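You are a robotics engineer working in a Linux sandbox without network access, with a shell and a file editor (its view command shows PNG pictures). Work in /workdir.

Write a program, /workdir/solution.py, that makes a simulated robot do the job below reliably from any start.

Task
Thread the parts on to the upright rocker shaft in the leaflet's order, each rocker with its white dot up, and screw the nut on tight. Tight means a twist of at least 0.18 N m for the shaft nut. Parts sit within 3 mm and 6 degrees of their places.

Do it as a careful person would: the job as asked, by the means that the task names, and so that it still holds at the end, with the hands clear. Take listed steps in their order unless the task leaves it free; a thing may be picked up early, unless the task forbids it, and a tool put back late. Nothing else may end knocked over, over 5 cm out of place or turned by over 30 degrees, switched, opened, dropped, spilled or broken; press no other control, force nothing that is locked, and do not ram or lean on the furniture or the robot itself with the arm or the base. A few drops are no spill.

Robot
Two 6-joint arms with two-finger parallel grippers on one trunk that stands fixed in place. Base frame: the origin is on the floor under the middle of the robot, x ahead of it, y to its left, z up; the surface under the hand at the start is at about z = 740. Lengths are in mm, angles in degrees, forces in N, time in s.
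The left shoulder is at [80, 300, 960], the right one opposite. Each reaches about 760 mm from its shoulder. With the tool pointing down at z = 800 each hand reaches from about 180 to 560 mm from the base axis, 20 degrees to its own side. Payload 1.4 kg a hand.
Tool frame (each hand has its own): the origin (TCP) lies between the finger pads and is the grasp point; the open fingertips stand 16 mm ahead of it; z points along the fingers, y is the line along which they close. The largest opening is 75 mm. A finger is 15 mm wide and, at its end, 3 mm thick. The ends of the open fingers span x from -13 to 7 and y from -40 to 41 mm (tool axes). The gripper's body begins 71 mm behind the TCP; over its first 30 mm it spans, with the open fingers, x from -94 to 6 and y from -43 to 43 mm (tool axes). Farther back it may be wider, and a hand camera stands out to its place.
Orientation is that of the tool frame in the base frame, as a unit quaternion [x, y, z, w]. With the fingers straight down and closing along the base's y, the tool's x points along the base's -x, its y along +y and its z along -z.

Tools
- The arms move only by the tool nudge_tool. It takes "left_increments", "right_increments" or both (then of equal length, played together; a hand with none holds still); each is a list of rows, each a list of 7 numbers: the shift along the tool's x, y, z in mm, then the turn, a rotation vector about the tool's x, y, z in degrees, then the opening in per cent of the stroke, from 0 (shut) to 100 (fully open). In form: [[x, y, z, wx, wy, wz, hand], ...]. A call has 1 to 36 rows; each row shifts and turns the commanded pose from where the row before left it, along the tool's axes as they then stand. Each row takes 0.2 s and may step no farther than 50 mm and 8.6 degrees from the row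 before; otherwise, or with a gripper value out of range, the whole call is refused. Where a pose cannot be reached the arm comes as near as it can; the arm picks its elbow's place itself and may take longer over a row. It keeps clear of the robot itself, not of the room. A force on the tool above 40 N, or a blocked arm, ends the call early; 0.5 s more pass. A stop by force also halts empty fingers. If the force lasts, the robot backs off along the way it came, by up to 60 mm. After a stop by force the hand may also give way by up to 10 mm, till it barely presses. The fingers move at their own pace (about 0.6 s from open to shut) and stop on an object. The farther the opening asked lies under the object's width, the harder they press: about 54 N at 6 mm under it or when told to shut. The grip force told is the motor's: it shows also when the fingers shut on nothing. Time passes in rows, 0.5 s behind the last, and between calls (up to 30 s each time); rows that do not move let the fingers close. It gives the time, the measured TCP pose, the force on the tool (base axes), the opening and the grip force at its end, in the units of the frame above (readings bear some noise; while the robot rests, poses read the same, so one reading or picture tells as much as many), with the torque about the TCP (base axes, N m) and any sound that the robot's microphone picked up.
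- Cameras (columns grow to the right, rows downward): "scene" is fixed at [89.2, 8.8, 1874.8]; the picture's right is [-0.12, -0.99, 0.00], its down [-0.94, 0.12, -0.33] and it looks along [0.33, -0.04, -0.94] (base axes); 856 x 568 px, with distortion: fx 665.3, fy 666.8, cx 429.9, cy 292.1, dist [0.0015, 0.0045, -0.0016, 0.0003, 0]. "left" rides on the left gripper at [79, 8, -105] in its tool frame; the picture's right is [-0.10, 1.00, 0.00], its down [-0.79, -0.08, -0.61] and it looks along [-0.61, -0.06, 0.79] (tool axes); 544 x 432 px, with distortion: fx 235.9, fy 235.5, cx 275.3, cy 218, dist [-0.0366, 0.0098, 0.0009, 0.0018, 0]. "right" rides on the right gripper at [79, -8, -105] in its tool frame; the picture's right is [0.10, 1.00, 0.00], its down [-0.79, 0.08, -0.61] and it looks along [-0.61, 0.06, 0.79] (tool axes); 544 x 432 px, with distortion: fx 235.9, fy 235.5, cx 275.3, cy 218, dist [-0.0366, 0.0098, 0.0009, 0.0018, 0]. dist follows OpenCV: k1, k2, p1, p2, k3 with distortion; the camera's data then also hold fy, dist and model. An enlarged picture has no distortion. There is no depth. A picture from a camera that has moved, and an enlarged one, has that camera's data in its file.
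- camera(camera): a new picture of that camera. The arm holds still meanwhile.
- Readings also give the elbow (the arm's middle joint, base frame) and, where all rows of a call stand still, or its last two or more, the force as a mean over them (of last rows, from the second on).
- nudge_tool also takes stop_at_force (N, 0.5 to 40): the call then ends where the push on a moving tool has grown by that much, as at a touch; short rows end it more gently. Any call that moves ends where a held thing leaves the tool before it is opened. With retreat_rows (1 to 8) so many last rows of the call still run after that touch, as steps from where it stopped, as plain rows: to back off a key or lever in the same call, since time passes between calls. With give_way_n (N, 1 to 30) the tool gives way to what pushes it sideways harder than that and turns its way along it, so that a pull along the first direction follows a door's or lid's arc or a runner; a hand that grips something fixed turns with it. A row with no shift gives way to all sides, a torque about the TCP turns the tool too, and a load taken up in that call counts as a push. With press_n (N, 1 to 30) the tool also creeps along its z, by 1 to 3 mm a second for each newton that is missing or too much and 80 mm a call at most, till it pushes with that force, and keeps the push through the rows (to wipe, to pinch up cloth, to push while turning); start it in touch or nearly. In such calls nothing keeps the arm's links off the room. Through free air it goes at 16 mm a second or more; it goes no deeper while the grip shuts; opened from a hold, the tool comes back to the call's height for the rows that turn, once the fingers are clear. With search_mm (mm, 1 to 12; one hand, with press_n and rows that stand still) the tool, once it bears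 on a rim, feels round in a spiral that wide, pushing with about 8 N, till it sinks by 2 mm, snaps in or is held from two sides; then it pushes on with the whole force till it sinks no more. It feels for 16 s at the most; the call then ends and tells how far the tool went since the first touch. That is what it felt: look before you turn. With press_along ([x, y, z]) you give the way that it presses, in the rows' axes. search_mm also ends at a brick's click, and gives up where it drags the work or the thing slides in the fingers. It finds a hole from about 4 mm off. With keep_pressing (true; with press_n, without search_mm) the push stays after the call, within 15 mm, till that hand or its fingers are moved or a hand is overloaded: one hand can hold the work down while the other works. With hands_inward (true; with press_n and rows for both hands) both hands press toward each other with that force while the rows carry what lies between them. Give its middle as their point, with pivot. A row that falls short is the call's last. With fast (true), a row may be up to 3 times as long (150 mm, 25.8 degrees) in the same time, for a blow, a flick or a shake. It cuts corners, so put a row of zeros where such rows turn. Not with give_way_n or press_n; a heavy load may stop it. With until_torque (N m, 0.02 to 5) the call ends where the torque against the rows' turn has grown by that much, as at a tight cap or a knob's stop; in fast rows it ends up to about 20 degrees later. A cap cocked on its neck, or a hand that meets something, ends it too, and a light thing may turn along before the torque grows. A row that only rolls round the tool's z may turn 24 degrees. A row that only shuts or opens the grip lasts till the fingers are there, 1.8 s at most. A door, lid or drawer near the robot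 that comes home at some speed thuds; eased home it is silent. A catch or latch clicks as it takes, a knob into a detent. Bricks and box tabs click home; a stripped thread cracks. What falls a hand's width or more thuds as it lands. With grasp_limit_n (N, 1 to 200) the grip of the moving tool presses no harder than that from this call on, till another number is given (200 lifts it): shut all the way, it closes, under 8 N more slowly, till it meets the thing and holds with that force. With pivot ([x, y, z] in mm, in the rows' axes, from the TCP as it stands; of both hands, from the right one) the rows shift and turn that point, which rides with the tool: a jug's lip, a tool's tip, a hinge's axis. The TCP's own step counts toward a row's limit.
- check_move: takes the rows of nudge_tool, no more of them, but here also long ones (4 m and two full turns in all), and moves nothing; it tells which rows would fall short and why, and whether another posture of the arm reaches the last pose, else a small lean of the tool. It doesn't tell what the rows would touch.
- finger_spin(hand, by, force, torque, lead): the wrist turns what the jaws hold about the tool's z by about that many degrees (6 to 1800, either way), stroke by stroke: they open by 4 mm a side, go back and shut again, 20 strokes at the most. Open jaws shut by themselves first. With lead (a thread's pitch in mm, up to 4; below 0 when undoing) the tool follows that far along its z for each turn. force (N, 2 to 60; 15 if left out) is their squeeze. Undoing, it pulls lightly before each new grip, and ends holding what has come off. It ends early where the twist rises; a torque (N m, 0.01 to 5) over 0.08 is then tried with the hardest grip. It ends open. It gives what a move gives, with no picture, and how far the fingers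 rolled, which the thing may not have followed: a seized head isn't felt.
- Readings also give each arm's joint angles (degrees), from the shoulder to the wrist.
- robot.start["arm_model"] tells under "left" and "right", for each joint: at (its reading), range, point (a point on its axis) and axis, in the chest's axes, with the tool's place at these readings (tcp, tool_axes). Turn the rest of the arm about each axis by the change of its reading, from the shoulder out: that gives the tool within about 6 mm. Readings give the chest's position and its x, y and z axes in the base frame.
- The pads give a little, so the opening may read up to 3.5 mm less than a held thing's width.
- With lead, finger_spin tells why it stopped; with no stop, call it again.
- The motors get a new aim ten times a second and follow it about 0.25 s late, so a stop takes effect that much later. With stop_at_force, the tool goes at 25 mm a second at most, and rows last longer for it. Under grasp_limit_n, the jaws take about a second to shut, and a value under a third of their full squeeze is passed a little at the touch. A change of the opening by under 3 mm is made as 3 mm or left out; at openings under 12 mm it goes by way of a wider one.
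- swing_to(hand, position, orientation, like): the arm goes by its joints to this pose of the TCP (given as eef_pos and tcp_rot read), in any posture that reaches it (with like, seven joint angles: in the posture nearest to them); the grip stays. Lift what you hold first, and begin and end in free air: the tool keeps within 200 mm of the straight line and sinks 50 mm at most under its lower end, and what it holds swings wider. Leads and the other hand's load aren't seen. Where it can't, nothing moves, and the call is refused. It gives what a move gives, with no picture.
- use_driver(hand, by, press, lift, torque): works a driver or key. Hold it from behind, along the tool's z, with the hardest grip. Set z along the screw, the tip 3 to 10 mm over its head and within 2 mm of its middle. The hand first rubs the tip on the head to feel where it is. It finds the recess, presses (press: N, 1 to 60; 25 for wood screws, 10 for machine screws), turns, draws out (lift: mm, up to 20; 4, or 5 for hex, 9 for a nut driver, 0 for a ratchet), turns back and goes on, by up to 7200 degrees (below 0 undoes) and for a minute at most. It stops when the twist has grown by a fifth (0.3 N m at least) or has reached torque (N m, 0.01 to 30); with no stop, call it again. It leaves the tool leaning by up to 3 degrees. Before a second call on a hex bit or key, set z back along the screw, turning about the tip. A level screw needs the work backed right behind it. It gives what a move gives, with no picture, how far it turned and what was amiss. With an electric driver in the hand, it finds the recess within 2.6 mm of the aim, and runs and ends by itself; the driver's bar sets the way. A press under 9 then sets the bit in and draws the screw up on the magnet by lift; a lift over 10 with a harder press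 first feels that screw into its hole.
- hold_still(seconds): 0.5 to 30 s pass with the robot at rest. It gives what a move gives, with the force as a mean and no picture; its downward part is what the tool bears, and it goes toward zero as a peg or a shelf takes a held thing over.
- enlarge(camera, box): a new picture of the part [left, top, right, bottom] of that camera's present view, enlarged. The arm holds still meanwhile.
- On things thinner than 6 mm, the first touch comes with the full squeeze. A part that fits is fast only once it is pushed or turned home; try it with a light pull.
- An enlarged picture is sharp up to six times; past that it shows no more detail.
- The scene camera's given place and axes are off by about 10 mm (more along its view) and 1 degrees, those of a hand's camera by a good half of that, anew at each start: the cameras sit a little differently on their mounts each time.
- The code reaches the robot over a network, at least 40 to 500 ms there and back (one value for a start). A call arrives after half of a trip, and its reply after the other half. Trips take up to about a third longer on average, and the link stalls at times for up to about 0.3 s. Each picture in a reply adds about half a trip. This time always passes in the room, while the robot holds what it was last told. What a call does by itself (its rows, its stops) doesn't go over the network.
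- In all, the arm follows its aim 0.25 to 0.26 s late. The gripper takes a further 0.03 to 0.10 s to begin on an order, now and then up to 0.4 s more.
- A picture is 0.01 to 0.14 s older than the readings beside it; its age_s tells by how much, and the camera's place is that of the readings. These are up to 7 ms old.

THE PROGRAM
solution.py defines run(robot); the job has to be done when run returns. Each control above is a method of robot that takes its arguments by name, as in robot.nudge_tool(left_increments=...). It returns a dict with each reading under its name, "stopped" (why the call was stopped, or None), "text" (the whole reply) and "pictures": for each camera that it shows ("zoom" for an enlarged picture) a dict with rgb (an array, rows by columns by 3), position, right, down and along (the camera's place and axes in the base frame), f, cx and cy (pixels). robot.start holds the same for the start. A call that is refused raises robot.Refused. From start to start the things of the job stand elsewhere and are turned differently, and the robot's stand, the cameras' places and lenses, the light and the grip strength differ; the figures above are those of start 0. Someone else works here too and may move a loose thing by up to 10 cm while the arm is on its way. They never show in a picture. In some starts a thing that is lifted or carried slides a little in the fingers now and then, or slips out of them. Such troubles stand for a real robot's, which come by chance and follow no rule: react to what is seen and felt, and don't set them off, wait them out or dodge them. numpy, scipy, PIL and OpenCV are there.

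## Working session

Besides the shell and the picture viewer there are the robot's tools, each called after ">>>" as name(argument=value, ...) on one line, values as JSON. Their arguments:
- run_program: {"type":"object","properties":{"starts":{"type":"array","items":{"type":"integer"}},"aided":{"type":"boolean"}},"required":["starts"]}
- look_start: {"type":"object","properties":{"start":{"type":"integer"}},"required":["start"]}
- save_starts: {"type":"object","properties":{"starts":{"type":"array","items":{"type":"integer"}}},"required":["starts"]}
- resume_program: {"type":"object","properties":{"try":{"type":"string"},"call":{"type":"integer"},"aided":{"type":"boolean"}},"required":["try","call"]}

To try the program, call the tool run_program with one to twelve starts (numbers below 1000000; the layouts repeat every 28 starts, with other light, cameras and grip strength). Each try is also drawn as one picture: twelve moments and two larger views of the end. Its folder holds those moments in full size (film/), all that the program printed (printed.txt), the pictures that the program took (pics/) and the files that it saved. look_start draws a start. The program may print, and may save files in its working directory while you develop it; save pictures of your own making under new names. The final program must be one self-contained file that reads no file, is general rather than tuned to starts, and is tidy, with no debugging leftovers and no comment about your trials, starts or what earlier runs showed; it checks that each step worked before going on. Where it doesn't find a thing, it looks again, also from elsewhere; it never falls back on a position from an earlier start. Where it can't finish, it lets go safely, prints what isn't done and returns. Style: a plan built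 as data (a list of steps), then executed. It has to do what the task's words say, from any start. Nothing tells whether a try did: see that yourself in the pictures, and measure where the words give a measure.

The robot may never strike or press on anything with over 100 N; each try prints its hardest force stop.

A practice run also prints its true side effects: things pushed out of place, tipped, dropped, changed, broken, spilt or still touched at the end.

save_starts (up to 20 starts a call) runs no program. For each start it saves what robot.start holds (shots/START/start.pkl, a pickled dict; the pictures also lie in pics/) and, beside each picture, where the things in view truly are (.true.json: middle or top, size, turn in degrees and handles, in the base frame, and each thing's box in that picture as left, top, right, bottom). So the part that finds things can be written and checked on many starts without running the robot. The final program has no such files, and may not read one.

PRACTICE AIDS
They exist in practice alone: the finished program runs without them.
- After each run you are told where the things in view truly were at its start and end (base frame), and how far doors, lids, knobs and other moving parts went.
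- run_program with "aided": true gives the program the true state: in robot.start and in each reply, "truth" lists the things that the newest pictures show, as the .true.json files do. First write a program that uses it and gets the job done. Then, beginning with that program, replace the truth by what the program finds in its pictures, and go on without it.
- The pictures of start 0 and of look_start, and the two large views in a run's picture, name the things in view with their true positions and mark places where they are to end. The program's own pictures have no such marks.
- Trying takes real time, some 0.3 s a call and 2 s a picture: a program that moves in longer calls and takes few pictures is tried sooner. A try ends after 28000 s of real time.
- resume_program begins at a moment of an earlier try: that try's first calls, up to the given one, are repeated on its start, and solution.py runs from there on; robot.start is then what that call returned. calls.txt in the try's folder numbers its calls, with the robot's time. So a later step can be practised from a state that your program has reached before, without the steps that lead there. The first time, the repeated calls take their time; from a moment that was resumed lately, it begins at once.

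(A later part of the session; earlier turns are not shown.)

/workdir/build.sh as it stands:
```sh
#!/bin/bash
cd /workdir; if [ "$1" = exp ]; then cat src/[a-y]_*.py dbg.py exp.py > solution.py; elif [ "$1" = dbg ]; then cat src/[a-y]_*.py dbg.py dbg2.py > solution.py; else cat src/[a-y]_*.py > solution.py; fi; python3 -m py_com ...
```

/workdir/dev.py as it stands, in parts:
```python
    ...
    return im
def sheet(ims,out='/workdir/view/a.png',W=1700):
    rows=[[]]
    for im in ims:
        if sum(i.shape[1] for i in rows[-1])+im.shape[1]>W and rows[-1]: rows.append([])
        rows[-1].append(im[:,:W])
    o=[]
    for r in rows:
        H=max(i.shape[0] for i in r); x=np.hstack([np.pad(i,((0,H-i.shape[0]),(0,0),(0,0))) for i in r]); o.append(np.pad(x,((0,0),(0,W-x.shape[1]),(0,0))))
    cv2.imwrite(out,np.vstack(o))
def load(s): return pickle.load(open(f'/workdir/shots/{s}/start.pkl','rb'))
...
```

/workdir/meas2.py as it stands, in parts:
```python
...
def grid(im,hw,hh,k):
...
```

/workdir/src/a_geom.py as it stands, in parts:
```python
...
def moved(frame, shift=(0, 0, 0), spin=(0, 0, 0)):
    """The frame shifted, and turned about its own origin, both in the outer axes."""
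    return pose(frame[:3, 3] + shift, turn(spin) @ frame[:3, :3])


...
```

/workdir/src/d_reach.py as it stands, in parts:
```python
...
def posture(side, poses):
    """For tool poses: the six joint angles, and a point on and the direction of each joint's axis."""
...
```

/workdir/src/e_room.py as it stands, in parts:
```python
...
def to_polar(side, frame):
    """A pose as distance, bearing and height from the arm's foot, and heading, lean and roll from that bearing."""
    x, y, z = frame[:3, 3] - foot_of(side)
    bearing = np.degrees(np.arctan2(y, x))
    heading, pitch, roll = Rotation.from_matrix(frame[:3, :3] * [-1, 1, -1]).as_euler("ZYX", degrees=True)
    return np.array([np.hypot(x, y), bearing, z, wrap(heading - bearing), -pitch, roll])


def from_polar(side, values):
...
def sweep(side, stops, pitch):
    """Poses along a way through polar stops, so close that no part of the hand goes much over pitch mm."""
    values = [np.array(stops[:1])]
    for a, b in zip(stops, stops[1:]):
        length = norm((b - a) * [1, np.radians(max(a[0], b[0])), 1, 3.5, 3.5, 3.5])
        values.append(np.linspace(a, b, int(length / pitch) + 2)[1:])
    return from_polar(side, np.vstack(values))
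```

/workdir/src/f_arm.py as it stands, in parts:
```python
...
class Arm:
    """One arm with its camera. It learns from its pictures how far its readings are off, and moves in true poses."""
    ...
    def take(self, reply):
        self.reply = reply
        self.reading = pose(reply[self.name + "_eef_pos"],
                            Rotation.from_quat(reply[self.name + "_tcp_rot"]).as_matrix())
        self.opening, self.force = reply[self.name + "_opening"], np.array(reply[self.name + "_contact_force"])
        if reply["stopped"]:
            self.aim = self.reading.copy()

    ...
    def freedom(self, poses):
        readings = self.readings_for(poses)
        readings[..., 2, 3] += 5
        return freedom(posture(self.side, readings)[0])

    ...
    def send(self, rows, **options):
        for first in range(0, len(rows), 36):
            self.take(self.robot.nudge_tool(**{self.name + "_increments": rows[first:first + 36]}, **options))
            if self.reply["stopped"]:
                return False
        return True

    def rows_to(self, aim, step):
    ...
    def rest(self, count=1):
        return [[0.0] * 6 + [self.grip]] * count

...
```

>>> run_program(starts=[2], aided=true)

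```text
start 2: the program ran to its end; ended at 396 s after 194 calls; force stops 0; side effects: none; picture: runs/014_start2/film.png
truly, at the start (base frame, mm): inlet rocker middle [512.0, 92.0, 747.0], turned 135.0 degrees; shaft pedestal middle [320.0, 188.0, 749.0], turned -82.0 degrees; exhaust rocker middle [274.0, -207.0, 747.0], turned 136.0 degrees; spacer spring middle [309.0, 36.0, 750.0], turned -92.0 degrees; inlet rocker middle [639.0, 214.0, 747.0], turned -34.0 degrees; shaft pedestal middle [296.0, -109.0, 749.0], turned 145.0 degrees; exhaust rocker middle [454.0, -214.0, 747.0], turned -167.0 degrees; spacer spring middle [291.0, 265.0, 750.0], turned -9.0 degrees; inlet rocker middle [500.0, -68.0, 747.0], turned 6.0 degrees; shaft pedestal middle [429.0, 177.0, 749.0], turned 31.0 degrees; exhaust rocker middle [534.0, -235.0, 747.0], turned -89.0 degrees; end collar middle [500.0, -15.0, 744.0], turned -62.0 degrees; shaft nut middle [579.0, 0.0, 747.0], turned -127.0 degrees; new nozzle middle [435.0, -330.0, 767.0], turned 90.0 degrees; new spacer middle [345.0, -330.0, 746.0], turned 90.0 degrees; rusty spacer middle [535.0, -330.0, 746.0], turned 90.0 degrees
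truly, at the end (base frame, mm): shaft pedestal middle [320.0, 188.0, 749.0], turned -82.0 degrees; exhaust rocker middle [274.0, -207.0, 747.0], turned 136.0 degrees; spacer spring middle [309.0, 36.0, 750.0], turned -92.0 degrees; inlet rocker middle [639.0, 214.0, 747.0], turned -34.0 degrees; shaft pedestal middle [296.0, -109.0, 749.0], turned 145.0 degrees; exhaust rocker middle [454.0, -214.0, 747.0], turned -167.0 degrees; spacer spring middle [291.0, 265.0, 750.0], turned -9.0 degrees; inlet rocker middle [500.0, -68.0, 747.0], turned 6.0 degrees; shaft pedestal middle [429.0, 177.0, 749.0], turned 31.0 degrees; exhaust rocker middle [534.0, -235.0, 747.0], turned -89.0 degrees; end collar middle [500.0, -15.0, 744.0], turned -62.0 degrees; shaft nut middle [405.0, 40.0, 963.0], turned -122.0 degrees; new spacer middle [345.0, -330.0, 746.0], turned 90.0 degrees; new nozzle middle [435.0, -330.0, 767.0], turned 90.0 degrees; scrap tray middle [405.0, -750.0, 755.0], turned -90.0 degrees; nozzle nut middle [555.0, -490.0, 765.0], turned 90.0 degrees
truly, parts that move: right spares cupboard door turns from 0 (shut) to 105 (open) degrees: 0 at the start, 0 to 0 on the way, 0 at the end
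ut', [405.0, 40.0, 963.0], -10.0, 0)]
   back [-1.74 -5.    0.04  0.81  0.59  0.39] [ 0.57 -0.84  0.97  0.11 -0.37 -0.01] [-1.41 -6.87  2.52  0.58 -0.08  0.2 ] [-0.08, 0.02, -0.03]
stroke 19 miss [-0.22 -4.28  1.27 -0.26  0.41 -0.98] F [-5.1  1.9  0. ] [0.02, 0.07, 0.17] None None 26.6 10.3 307.0
   [0.04, -0.03, 0.03] [('shaft nut', [405.0, 40.0, 963.0], -107.0, 0)]
   back [-1.86 -5.82  1.18  0.74  0.33  0.36] [0.3  0.36 0.18 0.23 0.12 0.17] [-1.82 -6.48  2.89  0.62  0.15  0.36] [-0.06, -0.03, -0.08]
stroke 20 miss [-0.11  2.48  0.78  0.85  0.54  0.42] F [-4.3  0.6 -0.3] [-0.01, 0.0, 0.1] None None 26.6 9.1 320.2
   [0.01, -0.01, -0.06] [('shaft nut', [405.0, 40.0, 963.0], -109.0, 0)]
   back [-1.55 -5.52  1.2   0.81  0.59  0.39] [ 0.37 -1.44  0.06 -0.12 -0.29 -0.08] [-1.42 -7.98  2.76  0.35  0.    0.14] [-0.02, 0.03, -0.04]
stroke 21 miss [-0.45 -3.91  0.76 -0.09  0.43 -0.39] F [-4.   1.2 -0.2] [0.04, -0.01, 0.08] None None 27.0 9.0 333.3
   [-0.01, -0.01, 0.02] [('shaft nut', [405.0, 40.0, 963.0], -113.0, 0)]
   back [-1.67 -6.93  1.01  0.86  0.49  0.27] [ 0.59 -0.33  0.8  -0.19  0.21 -0.09] [-1.33 -8.29  3.33  0.32  0.4   0.03] [-0.07, 0.02, -0.04]
stroke 22 miss [-0.32 -1.78  0.8  -0.09  0.27 -0.85] F [-7.6  1.5  0.9] [0.05, -0.07, 0.23] None None 27.4 12.2 346.6
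   [0.03, -0.03, 0.04] [('shaft nut', [405.0, 40.0, 963.0], -121.0, 0)]
   back [-2.06 -7.33  0.76  0.56  0.78  0.33] [ 0.18  0.56  0.53  0.05 -0.16  0.1 ] [-2.13 -7.79  2.79  0.27  0.32  0.27] [-0.02, -0.02, 0.02]
stroke 23 miss [-0.22 -1.81  1.32  0.32  0.36 -0.79] F [-5.6  1.3  0.1] [-0.05, -0.07, 0.23] None None 27.4 20.9 359.1
   [-0.03, -0.06, 0.04] [('shaft nut', [405.0, 40.0, 963.0], -122.0, 0)]
   back [-2.37 -7.54  1.29  0.58  0.67  0.32] [-0.02  0.35  0.42  0.27  0.02  0.06] [-2.64 -8.2   3.26  0.51  0.39  0.21] [-0.03, 0.0, -0.07]
stroke 24 miss [-0.21 -2.19  0.74  0.07  0.37 -1.05] F [-4.8  1.  -0.8] [0.06, -0.04, 0.16] None None 27.4 20.0 371.7
   [0.02, 0.0, 0.05] [('shaft nut', [405.0, 40.0, 963.0], -122.0, 0)]
   back [-1.8  -7.84  1.52  0.78  0.23  0.24] [-0.    0.36  0.21 -0.22  0.42 -0.08] [-2.04 -8.51  3.23  0.22  0.35  0.01] [-0.03, 0.01, -0.08]
stroke 25 miss [-0.32 -0.41  0.61  0.42  0.35 -0.54] F [-3.5  1.2  0.2] [-0.01, 0.03, 0.22] None None 27.0 19.7 384.1
   [0.0, 0.04, 0.04] [('shaft nut', [405.0, 40.0, 963.0], -122.0, 0)]
   back [-2.39 -8.55  2.06  0.45  0.54  0.39] [ 0.98  0.65 -0.36  0.63  0.07  0.06] [-1.65 -8.91  3.29  0.74  0.31  0.27] [-0.03, 0.0, -0.06]
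```

```bash
cd /workdir && grep -v "back" runs/014_start2/printed.txt | sed -n 7,80p | cut -c1-170; grep -v "stop=None" runs/014_start2/log.txt | grep -v -e enlarge -e camera | cut -c1-300
```

```text
part q 0.91 d [-0.51 -3.5   4.   -0.02 -0.09 -0.01] sd [8.48 8.77 4.96 0.36 0.49 1.04] -> [0.8  1.05 1.03 0.3  0.33 1.04] 0.09
part q 0.87 d [-0.03  0.34  0.05  0.04  0.06 -0.  ] sd [2.66 3.57 1.84 0.32 0.36 1.04] -> [0.67 0.85 0.61 0.26 0.28 1.04] 0.07
 fine lead [ 0.48 -1.84  5.09 -0.44 -0.4  -0.07] miss [ 0.71 -0.35  3.53 -0.08 -0.3   0.16] F [ 6.1 -2.2 -0.7] o 47.9 
over lead [ 1.72 -1.69  7.74 -1.1  -1.41  0.04] miss [ 1.94 -0.61 20.57 -0.74 -1.13  0.17] F [ 2.7 -2.5  0.5] o 26.2 
held q 0.8797349404355014 [-0.09 -0.29  0.55  0.09  0.06 -0.  ]
shaft q 0.814873780661202 [-0.75 -1.06  0.07  0.02 -0.01  0.01]
nut 5 lead [ 0.55 -1.42  6.65 -0.9  -1.02  0.04] miss [-1.04  0.43 -1.    0.1   0.24 -0.04] F [ 3.9 -0.9  2. ] o 26.2 
nut 2 lead [ 0.48 -1.81  6.15 -0.8  -0.78 -0.01] miss [-0.06 -0.4  -0.51  0.1   0.24 -0.04] F [ 3.3 -2.   0.6] o 26.2 
nut 0 lead [ 0.3  -2.12  3.96 -0.7  -0.53 -0.05] miss [-0.16 -0.3  -2.21  0.1   0.24 -0.04] F [ 2.5 -0.6  1.8] o 26.2 
nut -2 lead [ 0.3  -1.94  0.47 -0.6  -0.29 -0.1 ] miss [ 0.04  0.2  -3.51  0.1   0.24 -0.04] F [ 0.6 -0.4  1.6] o 26.2 
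nut -4 lead [ 0.3  -1.97  0.18 -0.32  0.03 -0.19] miss [ 0.01 -0.04 -0.32  0.28  0.33 -0.08] F [ 1.8 -0.8  1.7] o 26.2 
[('shaft nut', [405.0, 40.0, 974.0], -114.0, 1)]
stroke 0 miss [ 0.13 -0.9   2.36 -0.44  0.39 -0.55] F [-4.6  2.5 -2.2] [-0.1, -0.11, 0.05] None None 26.2 49.9 58.7
   [0.07, -0.03, 0.03] [('shaft nut', [405.0, 40.0, 971.0], -169.0, 0)]
stroke 1 miss [ 0.04 -0.8   0.42 -0.33  0.74 -0.24] F [-3.7  2.1  0.5] [0.0, -0.08, 0.02] None None 27.0 13.5 71.9
   [-0.01, 0.0, 0.02] [('shaft nut', [405.0, 40.0, 971.0], 78.0, 0)]
stroke 2 miss [ 0.25 -0.9   0.63 -0.15  0.6  -0.62] F [-3.8  2.2  0.3] [0.01, -0.03, 0.03] None None 27.7 7.2 85.5
   [0.07, -0.03, 0.04] [('shaft nut', [405.0, 40.0, 970.0], -32.0, 0)]
stroke 3 miss [-0.06 -1.5   0.87 -0.4   0.72 -0.57] F [-2.   0.3 -0.5] [0.02, 0.02, 0.04] None None 26.6 13.8 98.2
   [0.0, 0.0, 0.04] [('shaft nut', [405.0, 40.0, 970.0], -140.0, 0)]
stroke 4 miss [ 0.14 -0.9   0.22 -0.41  0.61 -0.37] F [-5.1  1.4 -1.7] [0.02, -0.05, 0.07] None None 27.0 13.3 110.8
   [-0.02, 0.01, -0.01] [('shaft nut', [405.0, 40.0, 970.0], 108.0, 0)]
stroke 5 miss [ 0.04 -0.62  0.43  0.01  0.85 -0.36] F [-4.6  2.3  0. ] [0.03, 0.01, 0.03] None None 27.4 8.1 124.3
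   [0.01, -0.01, -0.01] [('shaft nut', [405.0, 40.0, 969.0], -3.0, 0)]
stroke 6 miss [-0.07 -1.31  1.06 -0.4   0.97 -0.31] F [-4.9  1.7 -0.3] [0.08, 0.06, 0.05] None None 27.0 7.8 137.5
   [0.03, 0.03, -0.01] [('shaft nut', [405.0, 40.0, 969.0], -113.0, 0)]
stroke 7 miss [-0.06 -0.43  0.4   0.11  0.74 -0.41] F [-5.5  1.4 -0.4] [-0.05, -0.13, 0.06] None None 26.6 12.8 150.9
   [0.01, -0.01, 0.0] [('shaft nut', [405.0, 40.0, 968.0], 134.0, 0)]
stroke 8 miss [-0.08 -0.56  0.74  0.2   0.79  0.01] F [-5.   2.9  0.2] [0.02, -0.03, -0.01] None None 27.4 8.2 164.5
   [-0.02, 0.01, -0.02] [('shaft nut', [405.0, 40.0, 968.0], 22.0, 0)]
stroke 9 miss [ 0.32 -1.14  0.87 -0.08  0.57 -0.44] F [-4.3  1.2 -1.3] [-0.04, 0.09, 0.04] None None 27.4 12.9 177.6
   [0.03, 0.0, 0.04] [('shaft nut', [405.0, 40.0, 967.0], -88.0, 0)]
stroke 10 miss [ 0.43 -1.62  0.79 -0.25  0.66 -0.72] F [-3.6  1.3 -0.3] [-0.02, -0.12, 0.05] None None 26.6 13.2 190.4
   [0.07, -0.01, 0.06] [('shaft nut', [405.0, 40.0, 967.0], 161.0, 0)]
stroke 11 miss [-0.09 -1.55  1.03 -0.08  0.53 -0.59] F [-7.6  2.6 -0.2] [-0.08, -0.06, 0.09] None None 27.4 7.5 202.9
   [-0.02, 0.01, -0.01] [('shaft nut', [405.0, 40.0, 966.0], 49.0, 0)]
stroke 12 miss [-0.09 -2.15  0.75 -0.05  0.65 -0.72] F [-3.6  1.1 -0.1] [-0.01, 0.07, 0.02] None None 27.4 13.7 216.3
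   [0.03, -0.05, 0.05] [('shaft nut', [405.0, 40.0, 966.0], -61.0, 0)]
stroke 13 miss [-0.2  -0.96  1.41 -0.08  0.62 -0.29] F [-0.7  0.4  0.3] [0.05, 0.02, 0.1] None None 26.6 12.6 229.2
   [0.02, -0.03, 0.07] [('shaft nut', [405.0, 40.0, 965.0], -171.0, 0)]
stroke 14 miss [-0.19 -1.06  1.02  0.03  0.82 -0.43] F [-4.8  0.4  0.5] [0.02, 0.1, 0.03] None None 27.0 13.7 242.0
   [0.04, -0.04, 0.04] [('shaft nut', [405.0, 40.0, 965.0], 76.0, 0)]
stroke 15 miss [-0.2  -1.77  0.86  0.02  0.67 -0.38] F [-3.5  1.6 -0.5] [-0.04, 0.03, 0.04] None None 27.4 8.5 254.5
   [0.05, -0.01, 0.02] [('shaft nut', [405.0, 40.0, 964.0], -35.0, 0)]
stroke 16 miss [-0.21 -1.18  1.01  0.09  0.44 -0.31] F [-5.6  2.4  1.1] [-0.06, -0.11, 0.04] None None 27.0 12.6 267.7
   [0.01, 0.03, 0.0] [('shaft nut', [405.0, 40.0, 964.0], -146.0, 0)]
stroke 17 miss [-0.31 -0.99  0.75  0.17  0.56 -0.18] F [-2.7  0.1  0.5] [-0.01, -0.01, 0.03] None None 26.6 13.9 281.3
   [0.06, -0.03, 0.0] [('shaft nut', [405.0, 40.0, 964.0], 102.0, 0)]
stroke 18 miss [-0.21 -0.79  1.28  0.27  0.4  -0.38] F [-6.   2.2  0.3] [-0.04, -0.07, 0.03] None None 27.4 8.4 293.8
   [0.01, 0.0, 0.0] [('shaft nut', [405.0, 40.0, 963.0], -10.0, 0)]
stroke 19 miss [-0.22 -4.28  1.27 -0.26  0.41 -0.98] F [-5.1  1.9  0. ] [0.02, 0.07, 0.17] None None 26.6 10.3 307.0
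   [0.04, -0.03, 0.03] [('shaft nut', [405.0, 40.0, 963.0], -107.0, 0)]
stroke 20 miss [-0.11  2.48  0.78  0.85  0.54  0.42] F [-4.3  0.6 -0.3] [-0.01, 0.0, 0.1] None None 26.6 9.1 320.2
   [0.01, -0.01, -0.06] [('shaft nut', [405.0, 40.0, 963.0], -109.0, 0)]
stroke 21 miss [-0.45 -3.91  0.76 -0.09  0.43 -0.39] F [-4.   1.2 -0.2] [0.04, -0.01, 0.08] None None 27.0 9.0 333.3
   [-0.01, -0.01, 0.02] [('shaft nut', [405.0, 40.0, 963.0], -113.0, 0)]
stroke 22 miss [-0.32 -1.78  0.8  -0.09  0.27 -0.85] F [-7.6  1.5  0.9] [0.05, -0.07, 0.23] None None 27.4 12.2 346.6
   [0.03, -0.03, 0.04] [('shaft nut', [405.0, 40.0, 963.0], -121.0, 0)]
stroke 23 miss [-0.22 -1.81  1.32  0.32  0.36 -0.79] F [-5.6  1.3  0.1] [-0.05, -0.07, 0.23] None None 27.4 20.9 359.1
   [-0.03, -0.06, 0.04] [('shaft nut', [405.0, 40.0, 963.0], -122.0, 0)]
stroke 24 miss [-0.21 -2.19  0.74  0.07  0.37 -1.05] F [-4.8  1.  -0.8] [0.06, -0.04, 0.16] None None 27.4 20.0 371.7
   [0.02, 0.0, 0.05] [('shaft nut', [405.0, 40.0, 963.0], -122.0, 0)]
stroke 25 miss [-0.32 -0.41  0.61  0.42  0.35 -0.54] F [-3.5  1.2  0.2] [-0.01, 0.03, 0.22] None None 27.0 19.7 384.1
   [0.0, 0.04, 0.04] [('shaft nut', [405.0, 40.0, 963.0], -122.0, 0)]
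```

```bash
cd /workdir && cp exp.py exp_nut.py
cat > exp.py <<'E'
def run(robot):
    rng=np.random.default_rng(1); log=[]
    for name in ('left','right'):
        a=Arm(robot,name); a.take(robot.hold_still(seconds=0.5))
        def go(T,step):
            q0=a.reply[name+'_joint angles']; r0=a.reading.copy()
            ok=a.send(a.rows_to(T,step)+a.rest()); log.append((a.side,a.aim.copy(),r0,a.reading.copy(),q0,a.reply[name+'_joint angles'],ok,a.force.copy(),step))
        for k in range(9):
            while True:
                v=[rng.uniform(250,520),a.side*rng.uniform(20,50),rng.uniform(-90,60),rng.uniform(-35,35),rng.uniform(10,60),0]; T=from_polar(a.side,v)[0]
                if freedom(posture(a.side,T)[0])>6: break
            for W in sweep(a.side,[to_polar(a.side,a.aim),np.array(v)],120)[1:-1]: a.send(a.rows_to(W,40))
            go(T,40)
            for j in range(8):
                m=rng.choice([2,5,15]); go(moved(a.aim,rng.normal(0,m,3)*[1,1,.8],rng.normal(0,m/5,3)),rng.choice([4,12]))
        for W in sweep(a.side,[to_polar(a.side,a.aim),np.array([230,50*a.side,-10,0,10,0])],120)[1:]: a.send(a.rows_to(W,40))
    pickle.dump(log,open('lag.pkl','wb'))
E
./build.sh exp
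```

```text
(no output)
```

>>> run_program(starts=[2,12], aided=true)

```text
start 2: the program ran to its end; ended at 273 s after 191 calls; force stops 1, the hardest at 48 N; side effects: none; picture: runs/015_start2/film.png
truly, at the start (base frame, mm): inlet rocker middle [512.0, 92.0, 747.0], turned 135.0 degrees; shaft pedestal middle [320.0, 188.0, 749.0], turned -82.0 degrees; exhaust rocker middle [274.0, -207.0, 747.0], turned 136.0 degrees; spacer spring middle [309.0, 36.0, 750.0], turned -92.0 degrees; inlet rocker middle [639.0, 214.0, 747.0], turned -34.0 degrees; shaft pedestal middle [296.0, -109.0, 749.0], turned 145.0 degrees; exhaust rocker middle [454.0, -214.0, 747.0], turned -167.0 degrees; spacer spring middle [291.0, 265.0, 750.0], turned -9.0 degrees; inlet rocker middle [500.0, -68.0, 747.0], turned 6.0 degrees; shaft pedestal middle [429.0, 177.0, 749.0], turned 31.0 degrees; exhaust rocker middle [534.0, -235.0, 747.0], turned -89.0 degrees; end collar middle [500.0, -15.0, 744.0], turned -62.0 degrees; shaft nut middle [579.0, 0.0, 747.0], turned -127.0 degrees; new nozzle middle [435.0, -330.0, 767.0], turned 90.0 degrees; new spacer middle [345.0, -330.0, 746.0], turned 90.0 degrees; rusty spacer middle [535.0, -330.0, 746.0], turned 90.0 degrees
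truly, at the end (base frame, mm): inlet rocker middle [512.0, 92.0, 747.0], turned 135.0 degrees; shaft pedestal middle [320.0, 188.0, 749.0], turned -82.0 degrees; exhaust rocker middle [274.0, -207.0, 747.0], turned 136.0 degrees; spacer spring middle [309.0, 36.0, 750.0], turned -92.0 degrees; inlet rocker middle [639.0, 214.0, 747.0], turned -34.0 degrees; shaft pedestal middle [296.0, -109.0, 749.0], turned 145.0 degrees; exhaust rocker middle [454.0, -214.0, 747.0], turned -167.0 degrees; spacer spring middle [291.0, 265.0, 750.0], turned -9.0 degrees; inlet rocker middle [500.0, -68.0, 747.0], turned 6.0 degrees; shaft pedestal middle [429.0, 177.0, 749.0], turned 31.0 degrees; exhaust rocker middle [534.0, -235.0, 747.0], turned -89.0 degrees; end collar middle [500.0, -15.0, 744.0], turned -62.0 degrees; shaft nut middle [579.0, 0.0, 747.0], turned -127.0 degrees; new spacer middle [345.0, -330.0, 746.0], turned 90.0 degrees; right spares cupboard door middle [479.0, 688.0, 920.0], turned to -0.0 degrees (shut 0.0, open 105.0); new nozzle middle [435.0, -330.0, 767.0], turned 90.0 degrees
truly, parts that move: right spares cupboard door turns from 0 (shut) to 105 (open) degrees: -0 at the start, -0 to -0 on the way, -0 at the end

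start 12: the program ran to its end; ended at 258 s after 190 calls; force stops 1, the hardest at 50 N; side effects: none; picture: runs/015_start12/film.png
truly, at the start (base frame, mm): inlet rocker middle [543.0, -93.0, 747.0], turned 30.0 degrees; shaft pedestal middle [558.0, 104.0, 749.0], turned 171.0 degrees; exhaust rocker middle [327.0, -83.0, 747.0], turned -66.0 degrees; spacer spring middle [249.0, 66.0, 750.0], turned -31.0 degrees; inlet rocker middle [443.0, 102.0, 747.0], turned -75.0 degrees; shaft pedestal middle [489.0, -304.0, 749.0], turned 135.0 degrees; exhaust rocker middle [339.0, -335.0, 747.0], turned 25.0 degrees; spacer spring middle [254.0, -44.0, 750.0], turned 167.0 degrees; inlet rocker middle [381.0, 158.0, 747.0], turned 102.0 degrees; shaft pedestal middle [302.0, 148.0, 749.0], turned -118.0 degrees; exhaust rocker middle [348.0, -179.0, 747.0], turned -163.0 degrees; end collar middle [481.0, -26.0, 744.0], turned -41.0 degrees; shaft nut middle [577.0, -237.0, 747.0], turned -178.0 degrees; new nozzle middle [435.0, -430.0, 767.0], turned 90.0 degrees; new spacer middle [345.0, -430.0, 746.0], turned 90.0 degrees; sooty nozzle middle [545.0, -510.0, 767.0], turned 90.0 degrees
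truly, at the end (base frame, mm): inlet rocker middle [543.0, -93.0, 747.0], turned 30.0 degrees; shaft pedestal middle [558.0, 104.0, 749.0], turned 171.0 degrees; exhaust rocker middle [327.0, -83.0, 747.0], turned -66.0 degrees; spacer spring middle [249.0, 66.0, 750.0], turned -31.0 degrees; inlet rocker middle [443.0, 102.0, 747.0], turned -75.0 degrees; shaft pedestal middle [489.0, -304.0, 749.0], turned 135.0 degrees; exhaust rocker middle [339.0, -335.0, 747.0], turned 25.0 degrees; spacer spring middle [254.0, -44.0, 750.0], turned 167.0 degrees; inlet rocker middle [381.0, 158.0, 747.0], turned 102.0 degrees; shaft pedestal middle [302.0, 148.0, 749.0], turned -118.0 degrees; exhaust rocker middle [348.0, -179.0, 747.0], turned -163.0 degrees; end collar middle [481.0, -26.0, 744.0], turned -41.0 degrees; shaft nut middle [577.0, -237.0, 747.0], turned -178.0 degrees; new spacer middle [345.0, -430.0, 746.0], turned 90.0 degrees; right spares cupboard door middle [479.0, 588.0, 920.0], turned to -0.0 degrees (shut 0.0, open 105.0); new nozzle middle [435.0, -430.0, 767.0], turned 90.0 degrees
truly, parts that move: right spares cupboard door turns from 0 (shut) to 105 (open) degrees: 0 at the start, 0 to 0 on the way, -0 at the end
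```

```bash
cd /workdir && cat > t16.py <<'E'
from dev import *
import matplotlib; matplotlib.use('Agg'); import matplotlib.pyplot as plt
fig,ax=plt.subplots(4,6,figsize=(18,11)); r=0
for s in (2,12):
    log=pickle.load(open(f'runs/015_start{s}/lag.pkl','rb'))
    for side in (1,-1):
        L=[l for l in log if l[0]==side and l[6]]
        A=np.array([posture(side,l[1])[0] for l in L]); Q0=np.array([posture(side,l[2])[0] for l in L]); Q=np.array([posture(side,l[3])[0] for l in L])
        for j in range(6):
            ax[r,j].scatter(np.clip(A[:,j]-Q0[:,j],-4,4),A[:,j]-Q[:,j],s=10,c=[l[8] for l in L]); ax[r,j].grid(); ax[r,j].set_ylim(-2,2)
        r+=1
plt.tight_layout(); plt.savefig('view/a.png',dpi=85)
E
python3 t16.py
```

```text
Traceback (most recent call last):
  File "/workdir/t16.py", line 2, in <module>
    import matplotlib; matplotlib.use('Agg'); import matplotlib.pyplot as plt
    ^^^^^^^^^^^^^^^^^
ModuleNotFoundError: No module named 'matplotlib'
```

```bash
cd /workdir && cat > t16.py <<'E'
from dev import *
def plot(x,y,xr,yr,c=None,W=280,H=220):
    im=np.full((H,W,3),255,np.uint8); fx=lambda v:int((v-xr[0])/(xr[1]-xr[0])*(W-1)); fy=lambda v:int((yr[1]-v)/(yr[1]-yr[0])*(H-1))
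    for v in np.arange(np.ceil(yr[0]),yr[1]+.01,.5): cv2.line(im,(0,fy(v)),(W,fy(v)),(200,)*3 if v else (0,0,0))
    cv2.line(im,(fx(0),0),(fx(0),H),(0,0,0)); cv2.rectangle(im,(0,0),(W-1,H-1),(0,150,0))
    for i,(a,b) in enumerate(zip(x,y)): cv2.circle(im,(fx(a),fy(b)),2,(0,0,255) if c is not None and c[i] else (255,0,0),-1)
    return im
if __name__=='__main__':
  ims=[]
  for s in (2,12):
    log=pickle.load(open(f'runs/015_start{s}/lag.pkl','rb'))
    for side in (1,-1):
        L=[l for l in log if l[0]==side and l[6]]
        A=np.array([posture(side,l[1])[0] for l in L]); Q0=np.array([posture(side,l[2])[0] for l in L]); Q=np.array([posture(side,l[3])[0] for l in L])
        for j in range(6): ims.append(plot(np.clip(A[:,j]-Q0[:,j],-4,4),A[:,j]-Q[:,j],(-4.2,4.2),(-2,2),[l[8]==40 for l in L]))
  sheet(ims)
E
python3 t16.py
```

```text
(no output)
```

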